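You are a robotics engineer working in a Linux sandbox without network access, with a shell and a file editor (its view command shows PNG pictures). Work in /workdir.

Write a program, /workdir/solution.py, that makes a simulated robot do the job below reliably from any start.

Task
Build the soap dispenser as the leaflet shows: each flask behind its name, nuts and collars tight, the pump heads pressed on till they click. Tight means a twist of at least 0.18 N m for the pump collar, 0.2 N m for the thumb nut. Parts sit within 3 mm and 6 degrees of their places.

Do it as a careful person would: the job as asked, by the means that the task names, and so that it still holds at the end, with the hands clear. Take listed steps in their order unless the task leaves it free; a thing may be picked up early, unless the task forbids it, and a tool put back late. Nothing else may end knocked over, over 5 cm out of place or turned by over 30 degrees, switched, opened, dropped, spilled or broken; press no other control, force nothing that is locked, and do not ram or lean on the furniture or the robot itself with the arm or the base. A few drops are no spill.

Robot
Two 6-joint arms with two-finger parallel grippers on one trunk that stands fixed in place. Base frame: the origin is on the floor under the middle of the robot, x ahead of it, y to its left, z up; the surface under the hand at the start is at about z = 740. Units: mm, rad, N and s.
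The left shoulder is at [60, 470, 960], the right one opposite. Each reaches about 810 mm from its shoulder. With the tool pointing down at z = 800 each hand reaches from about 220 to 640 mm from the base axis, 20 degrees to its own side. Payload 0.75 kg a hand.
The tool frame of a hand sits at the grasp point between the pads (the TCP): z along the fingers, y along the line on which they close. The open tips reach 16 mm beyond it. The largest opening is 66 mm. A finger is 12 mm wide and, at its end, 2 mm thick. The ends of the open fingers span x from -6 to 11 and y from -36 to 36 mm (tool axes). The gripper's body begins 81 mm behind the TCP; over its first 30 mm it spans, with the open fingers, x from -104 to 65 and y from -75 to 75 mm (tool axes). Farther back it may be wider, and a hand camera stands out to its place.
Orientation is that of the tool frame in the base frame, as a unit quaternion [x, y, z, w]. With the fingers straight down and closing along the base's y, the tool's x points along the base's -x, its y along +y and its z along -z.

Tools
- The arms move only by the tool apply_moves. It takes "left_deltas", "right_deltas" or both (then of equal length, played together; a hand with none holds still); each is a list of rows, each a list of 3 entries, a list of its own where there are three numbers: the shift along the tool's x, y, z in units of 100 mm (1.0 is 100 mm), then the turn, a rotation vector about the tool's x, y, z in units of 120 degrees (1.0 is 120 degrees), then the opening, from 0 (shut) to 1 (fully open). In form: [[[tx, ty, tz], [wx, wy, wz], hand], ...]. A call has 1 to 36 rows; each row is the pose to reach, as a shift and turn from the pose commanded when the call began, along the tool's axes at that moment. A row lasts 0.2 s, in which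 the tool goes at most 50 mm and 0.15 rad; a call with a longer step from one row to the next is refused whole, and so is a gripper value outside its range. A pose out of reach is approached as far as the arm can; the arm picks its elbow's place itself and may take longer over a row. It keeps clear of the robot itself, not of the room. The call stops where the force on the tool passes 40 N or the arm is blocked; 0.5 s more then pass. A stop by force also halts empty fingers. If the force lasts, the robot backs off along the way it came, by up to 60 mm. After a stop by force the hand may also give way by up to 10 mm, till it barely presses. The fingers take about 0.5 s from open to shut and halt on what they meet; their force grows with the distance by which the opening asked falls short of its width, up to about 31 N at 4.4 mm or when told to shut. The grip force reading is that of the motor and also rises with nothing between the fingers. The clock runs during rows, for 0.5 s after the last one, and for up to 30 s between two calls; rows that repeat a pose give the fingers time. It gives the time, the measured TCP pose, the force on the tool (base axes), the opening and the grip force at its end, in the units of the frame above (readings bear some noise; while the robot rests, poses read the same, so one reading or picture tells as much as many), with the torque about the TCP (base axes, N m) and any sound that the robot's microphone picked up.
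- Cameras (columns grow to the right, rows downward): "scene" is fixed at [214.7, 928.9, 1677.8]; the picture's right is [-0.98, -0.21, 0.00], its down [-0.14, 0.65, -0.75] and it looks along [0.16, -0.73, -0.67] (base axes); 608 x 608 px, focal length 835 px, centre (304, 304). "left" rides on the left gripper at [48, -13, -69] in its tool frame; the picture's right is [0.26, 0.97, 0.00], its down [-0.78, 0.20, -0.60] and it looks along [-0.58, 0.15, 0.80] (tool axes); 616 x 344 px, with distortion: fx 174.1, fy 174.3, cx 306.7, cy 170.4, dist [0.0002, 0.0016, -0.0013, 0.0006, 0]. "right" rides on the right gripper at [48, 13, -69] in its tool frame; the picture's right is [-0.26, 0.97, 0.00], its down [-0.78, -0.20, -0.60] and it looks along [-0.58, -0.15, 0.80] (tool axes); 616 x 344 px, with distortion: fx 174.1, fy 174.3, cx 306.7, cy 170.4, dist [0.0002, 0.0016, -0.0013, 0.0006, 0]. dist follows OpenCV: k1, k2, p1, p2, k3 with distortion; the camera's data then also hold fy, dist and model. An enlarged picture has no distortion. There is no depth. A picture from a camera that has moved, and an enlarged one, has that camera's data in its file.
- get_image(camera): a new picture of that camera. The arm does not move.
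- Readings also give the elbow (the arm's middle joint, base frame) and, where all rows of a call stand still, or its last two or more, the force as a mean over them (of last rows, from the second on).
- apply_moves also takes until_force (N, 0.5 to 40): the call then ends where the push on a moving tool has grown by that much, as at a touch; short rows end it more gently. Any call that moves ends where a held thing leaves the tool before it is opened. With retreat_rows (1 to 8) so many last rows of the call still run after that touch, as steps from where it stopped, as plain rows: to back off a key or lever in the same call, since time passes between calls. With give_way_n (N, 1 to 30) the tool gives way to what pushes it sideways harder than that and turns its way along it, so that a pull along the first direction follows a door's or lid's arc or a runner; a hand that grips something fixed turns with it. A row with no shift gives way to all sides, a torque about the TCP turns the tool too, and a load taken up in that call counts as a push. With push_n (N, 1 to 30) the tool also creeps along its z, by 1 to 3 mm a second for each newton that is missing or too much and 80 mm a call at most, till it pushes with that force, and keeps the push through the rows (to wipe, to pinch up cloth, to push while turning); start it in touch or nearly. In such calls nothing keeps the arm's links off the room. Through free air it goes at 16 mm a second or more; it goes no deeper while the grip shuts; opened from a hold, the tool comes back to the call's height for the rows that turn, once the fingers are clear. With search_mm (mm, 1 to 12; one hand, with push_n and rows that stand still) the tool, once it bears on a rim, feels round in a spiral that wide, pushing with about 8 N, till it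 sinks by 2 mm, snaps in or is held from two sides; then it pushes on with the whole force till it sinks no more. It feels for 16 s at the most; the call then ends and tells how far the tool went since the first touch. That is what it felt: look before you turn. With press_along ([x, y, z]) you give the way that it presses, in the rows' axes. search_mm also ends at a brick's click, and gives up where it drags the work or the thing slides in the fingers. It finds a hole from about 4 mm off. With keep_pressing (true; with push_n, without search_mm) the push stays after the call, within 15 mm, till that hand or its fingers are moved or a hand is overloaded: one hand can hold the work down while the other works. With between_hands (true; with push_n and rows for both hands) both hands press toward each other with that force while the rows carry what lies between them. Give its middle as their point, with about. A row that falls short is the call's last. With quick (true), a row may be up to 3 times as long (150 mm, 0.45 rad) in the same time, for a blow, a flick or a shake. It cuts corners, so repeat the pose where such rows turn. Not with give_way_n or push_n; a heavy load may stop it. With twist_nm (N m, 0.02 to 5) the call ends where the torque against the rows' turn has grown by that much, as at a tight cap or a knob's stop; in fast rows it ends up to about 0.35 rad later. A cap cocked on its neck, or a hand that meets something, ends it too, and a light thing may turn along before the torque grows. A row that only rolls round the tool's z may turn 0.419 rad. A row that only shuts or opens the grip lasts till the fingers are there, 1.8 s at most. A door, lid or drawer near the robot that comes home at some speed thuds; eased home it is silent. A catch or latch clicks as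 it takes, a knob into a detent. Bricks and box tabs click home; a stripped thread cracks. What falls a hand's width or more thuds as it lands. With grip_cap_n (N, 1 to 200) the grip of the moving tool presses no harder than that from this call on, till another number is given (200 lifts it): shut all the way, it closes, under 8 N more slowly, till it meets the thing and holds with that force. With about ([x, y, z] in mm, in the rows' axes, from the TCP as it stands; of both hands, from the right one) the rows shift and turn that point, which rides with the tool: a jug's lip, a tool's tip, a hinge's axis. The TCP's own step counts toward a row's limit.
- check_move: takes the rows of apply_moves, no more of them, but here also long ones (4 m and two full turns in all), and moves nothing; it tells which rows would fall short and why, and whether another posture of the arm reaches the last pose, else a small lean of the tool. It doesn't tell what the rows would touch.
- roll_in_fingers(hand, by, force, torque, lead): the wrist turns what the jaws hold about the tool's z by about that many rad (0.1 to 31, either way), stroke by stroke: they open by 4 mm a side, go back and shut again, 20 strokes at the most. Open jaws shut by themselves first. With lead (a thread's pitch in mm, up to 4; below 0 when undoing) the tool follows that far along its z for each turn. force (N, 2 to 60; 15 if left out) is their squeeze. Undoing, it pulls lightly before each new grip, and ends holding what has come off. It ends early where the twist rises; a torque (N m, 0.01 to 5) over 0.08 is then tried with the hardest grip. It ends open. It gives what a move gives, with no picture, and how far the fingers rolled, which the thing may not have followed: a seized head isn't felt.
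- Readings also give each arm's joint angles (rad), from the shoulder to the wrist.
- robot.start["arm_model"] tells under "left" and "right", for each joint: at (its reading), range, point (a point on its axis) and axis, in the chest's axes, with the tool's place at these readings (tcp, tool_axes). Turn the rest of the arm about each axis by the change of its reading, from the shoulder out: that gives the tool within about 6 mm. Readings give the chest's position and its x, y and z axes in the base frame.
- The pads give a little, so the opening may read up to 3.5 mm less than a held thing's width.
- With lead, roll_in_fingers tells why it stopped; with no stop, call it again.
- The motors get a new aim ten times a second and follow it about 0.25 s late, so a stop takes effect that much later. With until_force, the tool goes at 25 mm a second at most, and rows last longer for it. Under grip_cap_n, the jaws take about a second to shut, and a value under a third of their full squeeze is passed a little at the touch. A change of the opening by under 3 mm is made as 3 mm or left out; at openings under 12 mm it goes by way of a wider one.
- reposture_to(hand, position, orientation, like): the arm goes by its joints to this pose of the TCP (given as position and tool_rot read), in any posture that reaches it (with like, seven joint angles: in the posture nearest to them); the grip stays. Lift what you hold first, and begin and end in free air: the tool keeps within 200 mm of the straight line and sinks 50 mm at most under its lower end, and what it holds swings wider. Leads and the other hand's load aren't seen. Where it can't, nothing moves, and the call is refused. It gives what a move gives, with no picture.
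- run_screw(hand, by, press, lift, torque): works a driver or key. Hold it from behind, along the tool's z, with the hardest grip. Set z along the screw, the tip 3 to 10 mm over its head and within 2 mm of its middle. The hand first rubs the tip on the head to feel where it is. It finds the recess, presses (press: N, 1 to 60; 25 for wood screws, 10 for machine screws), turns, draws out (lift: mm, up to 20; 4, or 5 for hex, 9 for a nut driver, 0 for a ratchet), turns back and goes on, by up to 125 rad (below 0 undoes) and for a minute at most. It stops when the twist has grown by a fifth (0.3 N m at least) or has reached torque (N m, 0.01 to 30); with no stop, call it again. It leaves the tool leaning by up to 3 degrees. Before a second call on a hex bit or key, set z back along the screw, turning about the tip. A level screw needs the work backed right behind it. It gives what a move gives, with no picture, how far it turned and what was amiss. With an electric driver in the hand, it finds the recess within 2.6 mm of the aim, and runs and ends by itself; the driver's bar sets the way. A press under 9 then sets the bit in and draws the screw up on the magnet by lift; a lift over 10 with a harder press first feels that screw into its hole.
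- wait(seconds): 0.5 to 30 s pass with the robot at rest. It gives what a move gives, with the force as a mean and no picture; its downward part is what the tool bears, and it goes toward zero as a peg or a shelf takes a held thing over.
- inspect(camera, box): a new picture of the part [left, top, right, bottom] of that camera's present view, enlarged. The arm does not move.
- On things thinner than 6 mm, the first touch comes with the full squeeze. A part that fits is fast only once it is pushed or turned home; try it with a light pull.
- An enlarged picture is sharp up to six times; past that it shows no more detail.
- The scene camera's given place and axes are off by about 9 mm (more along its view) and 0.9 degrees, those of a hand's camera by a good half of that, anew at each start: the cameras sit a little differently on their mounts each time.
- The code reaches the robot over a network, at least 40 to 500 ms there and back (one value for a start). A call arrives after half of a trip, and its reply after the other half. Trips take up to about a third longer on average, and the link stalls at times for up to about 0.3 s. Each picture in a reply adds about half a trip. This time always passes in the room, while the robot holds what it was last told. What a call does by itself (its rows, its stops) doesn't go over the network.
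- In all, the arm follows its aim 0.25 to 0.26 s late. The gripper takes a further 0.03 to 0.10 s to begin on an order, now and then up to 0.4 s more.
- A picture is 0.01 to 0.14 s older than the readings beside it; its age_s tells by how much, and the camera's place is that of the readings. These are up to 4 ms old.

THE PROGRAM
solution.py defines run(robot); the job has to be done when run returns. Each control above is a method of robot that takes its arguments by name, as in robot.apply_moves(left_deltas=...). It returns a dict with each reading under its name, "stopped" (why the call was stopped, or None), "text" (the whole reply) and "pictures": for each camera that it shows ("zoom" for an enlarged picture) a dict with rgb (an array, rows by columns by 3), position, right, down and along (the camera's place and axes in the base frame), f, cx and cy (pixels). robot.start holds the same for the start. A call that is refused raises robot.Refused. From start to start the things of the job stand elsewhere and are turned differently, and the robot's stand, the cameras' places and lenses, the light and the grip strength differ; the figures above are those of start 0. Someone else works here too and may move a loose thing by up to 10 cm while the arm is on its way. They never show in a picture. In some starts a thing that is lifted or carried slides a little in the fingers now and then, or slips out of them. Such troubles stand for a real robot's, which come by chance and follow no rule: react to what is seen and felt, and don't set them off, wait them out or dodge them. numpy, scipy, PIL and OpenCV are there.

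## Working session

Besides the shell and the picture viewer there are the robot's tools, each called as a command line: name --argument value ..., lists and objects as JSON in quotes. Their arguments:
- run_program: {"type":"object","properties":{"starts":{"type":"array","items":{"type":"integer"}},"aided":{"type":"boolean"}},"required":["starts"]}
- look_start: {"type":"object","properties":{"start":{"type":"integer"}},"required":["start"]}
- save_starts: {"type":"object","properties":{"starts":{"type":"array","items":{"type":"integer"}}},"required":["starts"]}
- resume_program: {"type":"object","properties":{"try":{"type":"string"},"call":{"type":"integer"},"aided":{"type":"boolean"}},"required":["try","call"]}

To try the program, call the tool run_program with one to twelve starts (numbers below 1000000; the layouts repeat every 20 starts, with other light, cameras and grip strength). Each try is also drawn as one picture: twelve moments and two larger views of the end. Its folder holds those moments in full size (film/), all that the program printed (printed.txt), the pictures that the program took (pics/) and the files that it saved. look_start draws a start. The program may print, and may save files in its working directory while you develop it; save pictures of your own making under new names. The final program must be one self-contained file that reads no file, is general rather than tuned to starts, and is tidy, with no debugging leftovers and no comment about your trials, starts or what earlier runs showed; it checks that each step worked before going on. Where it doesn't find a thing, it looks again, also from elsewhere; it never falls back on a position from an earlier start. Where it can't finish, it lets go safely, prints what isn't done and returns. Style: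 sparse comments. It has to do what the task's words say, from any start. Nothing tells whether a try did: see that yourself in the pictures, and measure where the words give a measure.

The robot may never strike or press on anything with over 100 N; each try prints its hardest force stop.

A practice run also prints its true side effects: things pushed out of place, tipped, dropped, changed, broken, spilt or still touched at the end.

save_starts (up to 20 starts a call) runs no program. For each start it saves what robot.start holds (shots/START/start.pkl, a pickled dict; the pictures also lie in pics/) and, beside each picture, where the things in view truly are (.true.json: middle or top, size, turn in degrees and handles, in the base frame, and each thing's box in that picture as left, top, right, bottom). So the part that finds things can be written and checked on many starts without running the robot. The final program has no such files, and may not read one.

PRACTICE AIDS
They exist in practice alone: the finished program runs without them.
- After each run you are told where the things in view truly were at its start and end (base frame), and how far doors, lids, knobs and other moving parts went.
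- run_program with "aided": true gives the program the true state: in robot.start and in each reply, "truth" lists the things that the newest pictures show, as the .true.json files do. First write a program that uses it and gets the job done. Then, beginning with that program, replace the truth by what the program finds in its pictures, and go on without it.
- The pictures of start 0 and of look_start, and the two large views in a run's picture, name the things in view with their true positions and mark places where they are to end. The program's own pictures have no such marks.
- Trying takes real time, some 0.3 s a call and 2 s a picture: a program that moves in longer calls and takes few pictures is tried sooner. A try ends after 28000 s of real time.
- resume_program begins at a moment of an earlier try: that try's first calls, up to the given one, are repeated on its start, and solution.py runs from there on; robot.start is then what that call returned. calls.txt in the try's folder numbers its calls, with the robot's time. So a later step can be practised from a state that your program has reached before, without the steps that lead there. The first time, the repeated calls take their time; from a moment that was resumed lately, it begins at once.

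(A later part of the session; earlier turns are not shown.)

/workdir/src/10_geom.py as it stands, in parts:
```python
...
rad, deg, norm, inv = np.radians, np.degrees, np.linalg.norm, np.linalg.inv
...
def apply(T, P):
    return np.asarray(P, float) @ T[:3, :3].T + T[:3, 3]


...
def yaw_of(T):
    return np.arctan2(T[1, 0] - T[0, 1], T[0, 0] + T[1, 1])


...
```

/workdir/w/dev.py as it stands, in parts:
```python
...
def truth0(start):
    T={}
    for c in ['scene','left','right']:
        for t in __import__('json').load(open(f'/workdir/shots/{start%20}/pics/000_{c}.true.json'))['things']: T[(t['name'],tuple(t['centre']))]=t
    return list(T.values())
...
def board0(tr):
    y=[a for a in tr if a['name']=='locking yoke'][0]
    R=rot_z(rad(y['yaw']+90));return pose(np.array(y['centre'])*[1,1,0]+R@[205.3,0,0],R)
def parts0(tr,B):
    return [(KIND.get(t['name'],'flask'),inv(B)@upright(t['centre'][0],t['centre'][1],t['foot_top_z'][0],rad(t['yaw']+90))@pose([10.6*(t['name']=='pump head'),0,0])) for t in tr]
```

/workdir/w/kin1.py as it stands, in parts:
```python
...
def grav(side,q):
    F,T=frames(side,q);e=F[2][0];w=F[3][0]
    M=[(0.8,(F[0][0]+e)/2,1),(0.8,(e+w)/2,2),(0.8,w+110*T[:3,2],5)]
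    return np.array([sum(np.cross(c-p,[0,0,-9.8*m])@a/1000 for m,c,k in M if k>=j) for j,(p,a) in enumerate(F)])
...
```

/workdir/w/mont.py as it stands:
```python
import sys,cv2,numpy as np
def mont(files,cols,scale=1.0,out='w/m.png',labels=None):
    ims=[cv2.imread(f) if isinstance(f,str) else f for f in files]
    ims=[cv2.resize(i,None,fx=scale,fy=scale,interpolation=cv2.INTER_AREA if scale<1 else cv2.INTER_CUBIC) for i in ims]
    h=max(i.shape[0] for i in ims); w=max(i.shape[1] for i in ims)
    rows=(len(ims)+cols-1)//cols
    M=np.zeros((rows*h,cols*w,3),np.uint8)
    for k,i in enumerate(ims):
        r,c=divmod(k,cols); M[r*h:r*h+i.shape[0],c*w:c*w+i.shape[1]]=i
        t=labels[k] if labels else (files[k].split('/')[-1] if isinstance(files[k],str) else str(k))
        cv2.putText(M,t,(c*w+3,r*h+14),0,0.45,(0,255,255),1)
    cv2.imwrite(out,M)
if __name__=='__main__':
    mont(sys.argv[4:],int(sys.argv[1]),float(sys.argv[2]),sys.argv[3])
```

```bash
cd /workdir && cat > w/kin3.py <<'E'
exec(open('w/kin1.py').read().split('for st in D')[0])
for st in (2,5,10):
    L=[e for e in pickle.load(open(f'runs/005_start{st}/log.pkl','rb')) if e['kind']=='move']
    for side in ('right','left'):
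        M=[e for e in L if e['side']==side and e['qc'] is not None]
        qc=np.array([e['qc'] for e in M]);q=np.array([e['q'] for e in M]);g=np.array([grav(side,x) for x in q])[1:]
        d=np.diff(qc,axis=0);lag=deg(q-qc)[1:]
        s=f'{st} {side[0]} '
        for j in range(6):
            k=abs(d[:,j])>.05
            A=np.c_[np.sign(d[k,j]),g[k,j]*(j in(1,2,3,4)),np.sign(d[k,j])*abs(g[k,j])*(j in (1,2))];c=np.linalg.lstsq(A,lag[k,j],rcond=None)[0]
            s+=f'| f{c[0]:.2f} '+(f'g{c[1]:.2f} ' if j in(1,2,3,4) else '')+(f'fg{c[2]:.2f} ' if j in (1,2) else '')+f'r{np.std(A@c-lag[k,j]):.2f}'
        print(s)
        if st==10 and side=='right':
            for i in range(len(d)):
                if abs(d[i]).max()>.01: print(deg(d[i]).round(0),lag[i].round(2),g[i,1:5].round(1))
E
python3 w/kin3.py
```

```text
2 r | f-0.25 r0.24| f-0.28 g0.10 fg-0.04 r0.22| f-1.10 g-0.03 fg0.21 r0.32| f0.09 g0.85 r0.96| f-0.20 g1.17 r0.30| f-0.60 r0.73
2 l | f-0.26 r0.24| f0.29 g0.05 fg-0.13 r0.20| f-1.95 g0.06 fg0.45 r0.38| f-0.05 g2.19 r0.39| f-0.15 g1.06 r0.28| f-0.49 r0.36
5 r | f-0.10 r0.15| f0.17 g0.09 fg-0.11 r0.20| f-1.04 g-0.07 fg0.20 r0.27| f-0.52 g1.48 r0.64| f-0.02 g1.58 r0.34| f-0.74 r0.60
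5 l | f-0.14 r0.35| f0.62 g0.01 fg-0.17 r0.39| f-0.24 g0.16 fg-0.07 r0.39| f-0.16 g0.72 r0.44| f-0.06 g-0.25 r0.33| f-0.51 r0.42
10 r | f-0.30 r0.22| f0.07 g0.10 fg-0.09 r0.25| f-1.65 g-0.06 fg0.39 r0.54| f-0.05 g1.38 r0.34| f0.10 g1.28 r0.33| f-0.47 r0.27
[ 49.  56. -53.  -1. -38.   4.] [-0.16 -0.12  0.39  0.41  0.46 -0.52] [8.6 4.  0.  0.5]
[  8.   8.  -3. -33.  -4.  49.] [-0.24  0.06 -0.06  0.47  0.47 -0.81] [9.1 4.  0.3 0.4]
[-13.  -4.   8.  53.  -6. -81.] [ 0.13  1.68 -0.57  0.01  0.34  0.21] [ 8.9  3.9 -0.2  0.5]
[  9.  -6.   1. -37.  23.  76.] [-0.33  1.39 -0.59  0.43  0.09 -0.64] [8.3 3.7 0.2 0.2]
[ -3.   9. -22.  28.   9. -71.] [ 0.36  0.82 -1.38 -0.43  1.19  0.74] [ 9.   3.8 -0.1  0.3]
[  7.  -0.  -3. -10.  27.  48.] [-0.42  0.94 -0.52  0.    0.47 -0.62] [ 8.6  3.5 -0.  -0. ]
[-12. -16.  29.   6. -21. -63.] [ 0.36  1.64 -1.02 -0.23  0.72  0.46] [ 7.7  3.6 -0.1  0.1]
[ -5.  -5.  11. -20. -13.  80.] [ 0.22  1.32 -0.68  0.86  0.35 -0.75] [7.3 3.7 0.2 0.2]
[  3.   0.  16. -29. -25.  27.] [-0.25  0.84 -0.33  0.65  0.36 -0.3 ] [7.1 3.5 0.3 0.2]
[  5.  -9.   8.  34.  19. -20.] [-0.27  0.81 -0.56  0.18 -0.02 -0.03] [6.1 3.2 0.1 0.1]
[  3.   6.  17. -41. -33.  32.] [-0.31 -0.13 -0.73  0.36  0.17 -0.47] [5.9 2.7 0.2 0.1]
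[ -16.    0.   -0.   99.    0. -162.] [ 0.48 -0.18 -0.11  0.2  -0.09  0.25] [ 5.9  2.7 -0.2  0.1]
[  28.   -1.    5. -106.   -1.  172.] [-0.13  0.64 -0.52  0.21  0.18 -0.43] [ 5.7  2.4  0.2 -0. ]
[  4.  15. -43.  47.  31. -52.] [-0.14  0.22 -0.32 -0.44  0.63  0.51] [7.8 3.4 0.1 0.2]
[-14. -19.  10.  10.  21. -19.] [ 0.32  1.38 -0.73 -0.11  0.    0.52] [ 6.3  3.4  0.  -0. ]
[ 0.  0.  0.  0.  0. 30.] [ 0.32  0.98 -0.44  0.11  0.   -0.37] [ 6.3  3.4 -0.  -0. ]
[  0.   0.   0.   0.   0. -90.] [ 0.2   0.75 -0.33  0.    0.29  0.42] [ 6.2  3.4  0.  -0. ]
[  0.   0.   0.   0.   0. 150.] [ 0.2   0.58 -0.04  0.17 -0.23 -0.5 ] [ 6.2  3.4 -0.  -0. ]
[  2. -19.  39. -27. -63. -78.] [-0.5   0.63 -0.28  0.33  0.06  0.1 ] [4.4 3.5 0.1 0.5]
[-66.   6. -30.  27.  68. -46.] [-0.17  0.08  0.9   0.92 -0.27 -0.34] [ 4.9  3.4 -0.  -0. ]
[  3.  27. -10.   0. -17.   3.] [-0.5  -0.14  1.29  0.97 -0.27 -1.02] [ 7.   3.1 -0.  -0. ]
[  9. -47.  22.   0.  25.   9.] [-0.97  0.37 -0.07  1.09  0.12 -1.09] [ 3.   3.5 -0.  -0. ]
10 l | f-0.14 r0.33| f-0.10 g0.05 fg-0.06 r0.26| f-1.19 g0.09 fg0.20 r0.18| f-0.06 g0.90 r0.65| f-0.09 g0.49 r0.23| f-0.49 r0.57
```

```bash
cd /workdir && cat > w/t2.py <<'E'
exec(open('w/dev.py').read())
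for st in range(20):
    tr=truth0(st)
    try: B=board0(tr)
    except Exception as e: print(st,'noyoke');continue
    d=lambda p,s:int(norm(apply(B,[*p,0])[:2]-[60,470*s]))
    s=pickle.load(open(f'shots/{st}/start.pkl','rb'))
    print(st,B[:2,3].round(0),round(deg(yaw_of(B))),'R',[d((0,y),-1) for y in (-110,-60,0,60,110)],'L',[d((0,y),1) for y in (-110,-60,0,60,110)],' '.join(f'{n[0]}{T[0,3]:.0f},{T[1,3]:.0f}'+(f'/{deg(yaw_of(T)):.0f}' if n in('head','tray') else '') for n,T in sorted(parts0(tr,B),key=lambda a:a[0]) if n not in('yoke','insert')),s['chest position'])
E
python3 w/t2.py; cat runs/005_start2/calls.txt | head -5; python3 - <<'E'
import pickle
L=pickle.load(open('/workdir/runs/005_start2/log.pkl','rb'))
print([e for e in L if e['kind']=='move'][3]['r']['text'])
print({(tuple(int(b) for b in (e['box'][2]-e['box'][0],e['box'][3]-e['box'][1])),e['pic']['rgb'].shape,e['cam']) for e in L if e['kind']=='pic'})
E
```

```text
0 [483.  47.] 2 R [590, 624, 668, 714, 754] L [682, 643, 598, 555, 523] c-49,-180 c-50,-243 c-49,-306 f-61,201 f29,251 f-74,273 h-120,-180/0 h-120,-243/0 h-119,-306/0 n-204,-200 n-205,-270 t-166,240/0 [0.2, 0.0, 960.0]
1 [553. 105.] -1 R [676, 712, 757, 805, 845] L [683, 650, 613, 580, 556] c-51,-180 c-51,-243 c-51,-306 f-60,200 f30,250 f-59,290 h-121,-180/0 h-121,-243/0 h-121,-306/0 n-226,-195 n-207,-269 t-192,222/135 [-0.1, 0.0, 959.9]
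2 [547.  26.] -2 R [618, 652, 695, 740, 779] L [735, 699, 659, 622, 593] c-51,-182 c-52,-245 c-65,-304 f-58,198 f32,247 f-57,288 h-121,-181/-0 h-122,-244/-0 h-123,-307/-0 n-206,-200 n-204,-289 t-163,240/-0 [-0.1, -0.0, 959.9]
3 [534. 102.] 1 R [663, 698, 742, 789, 829] L [674, 639, 600, 564, 538] c-47,-169 c-53,-244 c-53,-307 f-38,189 f32,248 f-65,271 h-109,-175/27 h-106,-252/-68 h-108,-308/63 n-199,-191 n-188,-266 t-202,225/36 [-0.1, 0.0, 959.9]
4 [527.  26.] 3 R [610, 641, 681, 723, 761] L [728, 689, 644, 602, 569] c-51,-180 c-69,-239 c-51,-306 f-60,200 f30,249 f-48,278 h-121,-180/0 h-121,-243/0 h-122,-306/0 n-206,-200 n-206,-270 t-143,186/179 [0.1, 0.0, 959.8]
5 [571. -23.] -5 R [604, 636, 678, 723, 761] L [783, 748, 709, 673, 646] c-49,-179 c-49,-241 c-48,-304 f-62,201 f28,252 f-48,302 h-120,-179/0 h-119,-242/0 h-119,-306/0 n-186,-189 n-193,-266 t-167,240/0 [-0.1, 0.0, 959.9]
6 [500.  -2.] -6 R [558, 595, 642, 690, 732] L [722, 686, 645, 608, 579] c-52,-181 c-52,-244 c-53,-308 f-57,188 f31,248 f-59,289 h-105,-179/21 h-123,-244/-0 h-123,-307/-0 n-212,-215 n-208,-270 t-144,217/2 [0.0, -0.1, 960.0]
7 [567.  45.] 2 R [652, 683, 722, 765, 802] L [739, 703, 661, 623, 593] c-52,-181 c-52,-245 c-66,-316 f-77,184 f32,248 f-57,288 h-144,-194/-73 h-122,-244/0 h-122,-307/0 n-222,-210 n-207,-270 t-219,233/-24 [0.0, 0.2, 960.0]
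8 [529. 101.] 0 R [657, 693, 739, 786, 827] L [670, 635, 596, 561, 536] c-47,-193 c-35,-255 c-50,-306 f-60,200 f30,250 f-60,290 h-121,-180/0 h-146,-262/-114 h-121,-306/0 n-205,-200 n-205,-270 t-214,233/161 [0.0, 0.1, 960.0]
9 [571.  58.] -3 R [656, 690, 734, 781, 821] L [726, 693, 656, 623, 598] c-52,-181 c-51,-244 c-37,-304 f-60,199 f31,249 f-59,289 h-121,-180/-0 h-143,-233/156 h-123,-307/-0 n-213,-183 n-207,-270 t-210,222/157 [0.1, -0.1, 960.0]
10 [530.  60.] 0 R [630, 664, 708, 754, 794] L [701, 664, 623, 586, 557] c-52,-182 c-35,-254 c-43,-318 f-59,199 f31,248 f-58,289 h-122,-181/0 h-123,-244/0 h-123,-307/0 n-207,-200 n-195,-266 t-164,239/0 [0.1, 0.0, 959.9]
11 [551.   6.] -4 R [606, 640, 683, 729, 768] L [750, 715, 675, 639, 611] c-41,-194 c-51,-244 c-52,-307 f-60,199 f31,249 f-59,289 h-140,-176/134 h-122,-243/0 h-131,-313/50 n-227,-184 n-221,-285 t-165,239/0 [0.1, 0.1, 960.0]
12 [496. -44.] -4 R [532, 565, 609, 655, 695] L [756, 718, 674, 632, 600] c-50,-180 c-51,-243 c-51,-306 f-60,200 f31,250 f-43,304 h-121,-180/0 h-121,-242/0 h-121,-306/0 n-205,-199 n-205,-270 t-165,240/0 [-0.0, -0.2, 960.1]
13 [541.   7.] -6 R [596, 631, 677, 724, 765] L [740, 706, 668, 632, 606] c-52,-181 c-52,-244 c-67,-309 f-77,217 f32,248 f-58,289 h-121,-180/-0 h-103,-253/-18 h-123,-307/-0 n-206,-200 n-191,-278 t-196,250/178 [0.0, 0.1, 960.0]
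14 [518.  32.] 7 R [613, 641, 679, 719, 755] L [722, 681, 633, 588, 552] c-52,-181 c-53,-244 c-54,-307 f-59,199 f16,239 f-58,289 h-122,-180/0 h-123,-224/161 h-124,-307/0 n-208,-200 n-208,-270 t-164,240/0 [0.0, 0.0, 960.0]
15 [517.  24.] -6 R [588, 625, 672, 721, 763] L [712, 677, 639, 603, 577] c-44,-196 c-52,-244 c-61,-322 f-50,179 f30,249 f-60,289 h-121,-180/-0 h-122,-244/-0 h-122,-306/-0 n-206,-200 n-207,-271 t-213,228/172 [-0.2, 0.0, 960.0]
16 [489.  12.] 1 R [569, 602, 645, 690, 729] L [713, 673, 628, 584, 551] c-50,-180 c-53,-259 c-50,-306 f-42,188 f29,251 f-61,291 h-120,-179/-0 h-120,-242/-0 h-120,-305/-0 n-205,-200 n-205,-270 t-166,240/-0 [0.1, -0.1, 960.0]
17 [558.  21.] 2 R [630, 660, 699, 741, 778] L [751, 713, 670, 630, 599] c-52,-180 c-52,-244 c-52,-307 f-60,199 f31,249 f-59,289 h-112,-170/54 h-122,-244/0 h-122,-307/0 n-206,-200 n-198,-289 t-138,179/177 [-0.2, -0.1, 960.1]
18 [527.  52.] -5 R [615, 653, 700, 749, 791] L [697, 664, 626, 592, 567] c-50,-179 c-50,-242 c-50,-306 f-60,200 f41,241 f-44,276 h-120,-179/0 h-120,-242/0 h-106,-294/102 n-205,-200 n-198,-280 t-129,177/2 [0.1, 0.1, 959.9]
19 [570. 125.] 3 R [707, 741, 783, 827, 866] L [687, 653, 615, 581, 556] c-51,-180 c-51,-243 c-51,-306 f-59,200 f31,249 f-59,290 h-121,-180/0 h-121,-243/0 h-147,-302/157 n-206,-200 n-206,-270 t-200,242/164 [0.1, -0.1, 960.1]
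1 3.0 s apply_moves
2 4.7 s apply_moves
3 4.8 s inspect
4 5.0 s inspect
5 5.3 s inspect
clock: 12.3
left_position: [331.8, 481.3, 1047.9]
left_tool_rot: [-0.001, 1.0, -0.01, -0.004]
left_ft_force: [5.6, -0.5, 1.8]
left_wrist_torque: [0.01, 0.06, 0.11]
left_grip_width: 66.1
left_grasp_force: 0.1
left_joint angles: [-0.056, -0.281, 0.0, 1.909, 0.019, 1.522, -0.056]
left_elbow: [34.2, 469.1, 1264.8]
right_position: [534.3, -4.6, 917.2]
right_tool_rot: [-0.163, 0.911, 0.059, 0.375]
right_ft_force: [-0.9, -1.7, 1.9]
right_wrist_torque: [-0.07, 0.12, -0.03]
right_grip_width: 66.1
right_grasp_force: 0.0
right_joint angles: [0.887, 0.764, 0.0, 1.061, -0.6, 0.712, 0.873]
right_elbow: [217.8, -276.0, 1135.0]
right joints allow a turn about the tool's z of: [2.094, -3.84]
chest position: [-0.1, -0.0, 959.9]
chest axes: [[1.0, 0.0, 0.0], [0.0, 1.0, 0.0], [0.0, 0.0, 1.0]]
{((206, 115), (346, 616, 3), 'right'), ((260, 145), (346, 616, 3), 'left'), ((206, 115), (346, 616, 3), 'left'), ((160, 89), (346, 616, 3), 'left'), ((616, 344), (346, 616, 3), 'right'), ((219, 122), (346, 616, 3), 'left'), ((220, 122), (346, 616, 3), 'right'), ((200, 111), (346, 616, 3), 'left'), ((616, 344), (346, 616, 3), 'left'), ((120, 67), (346, 616, 3), 'right'), ((220, 122), (346, 616, 3), 'left'), ((160, 89), (346, 616, 3), 'right'), ((194, 194), (608, 608, 3), 'scene'), ((200, 111), (346, 616, 3), 'right'), ((173, 173), (608, 608, 3), 'scene')}
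```

```bash
cd /workdir && cat > w/t1.py <<'E'
exec(open('w/dev.py').read())
ims=[];lab=[]
for st in (2,5,10):
    L=[e for e in pickle.load(open(f'runs/005_start{st}/log.pkl','rb')) if e['kind']=='pic' and e['tag']=='grip']
    for i,e in enumerate(L):
        ims.append((255*(e['pic']['rgb'][:,:,::-1]/255.)**.5).astype('uint8').copy());lab.append(f'{st}:{i}')
mont(ims,6,.55,'w/m.png',lab)
E
python3 w/t1.py
```

```text
(no output)
```

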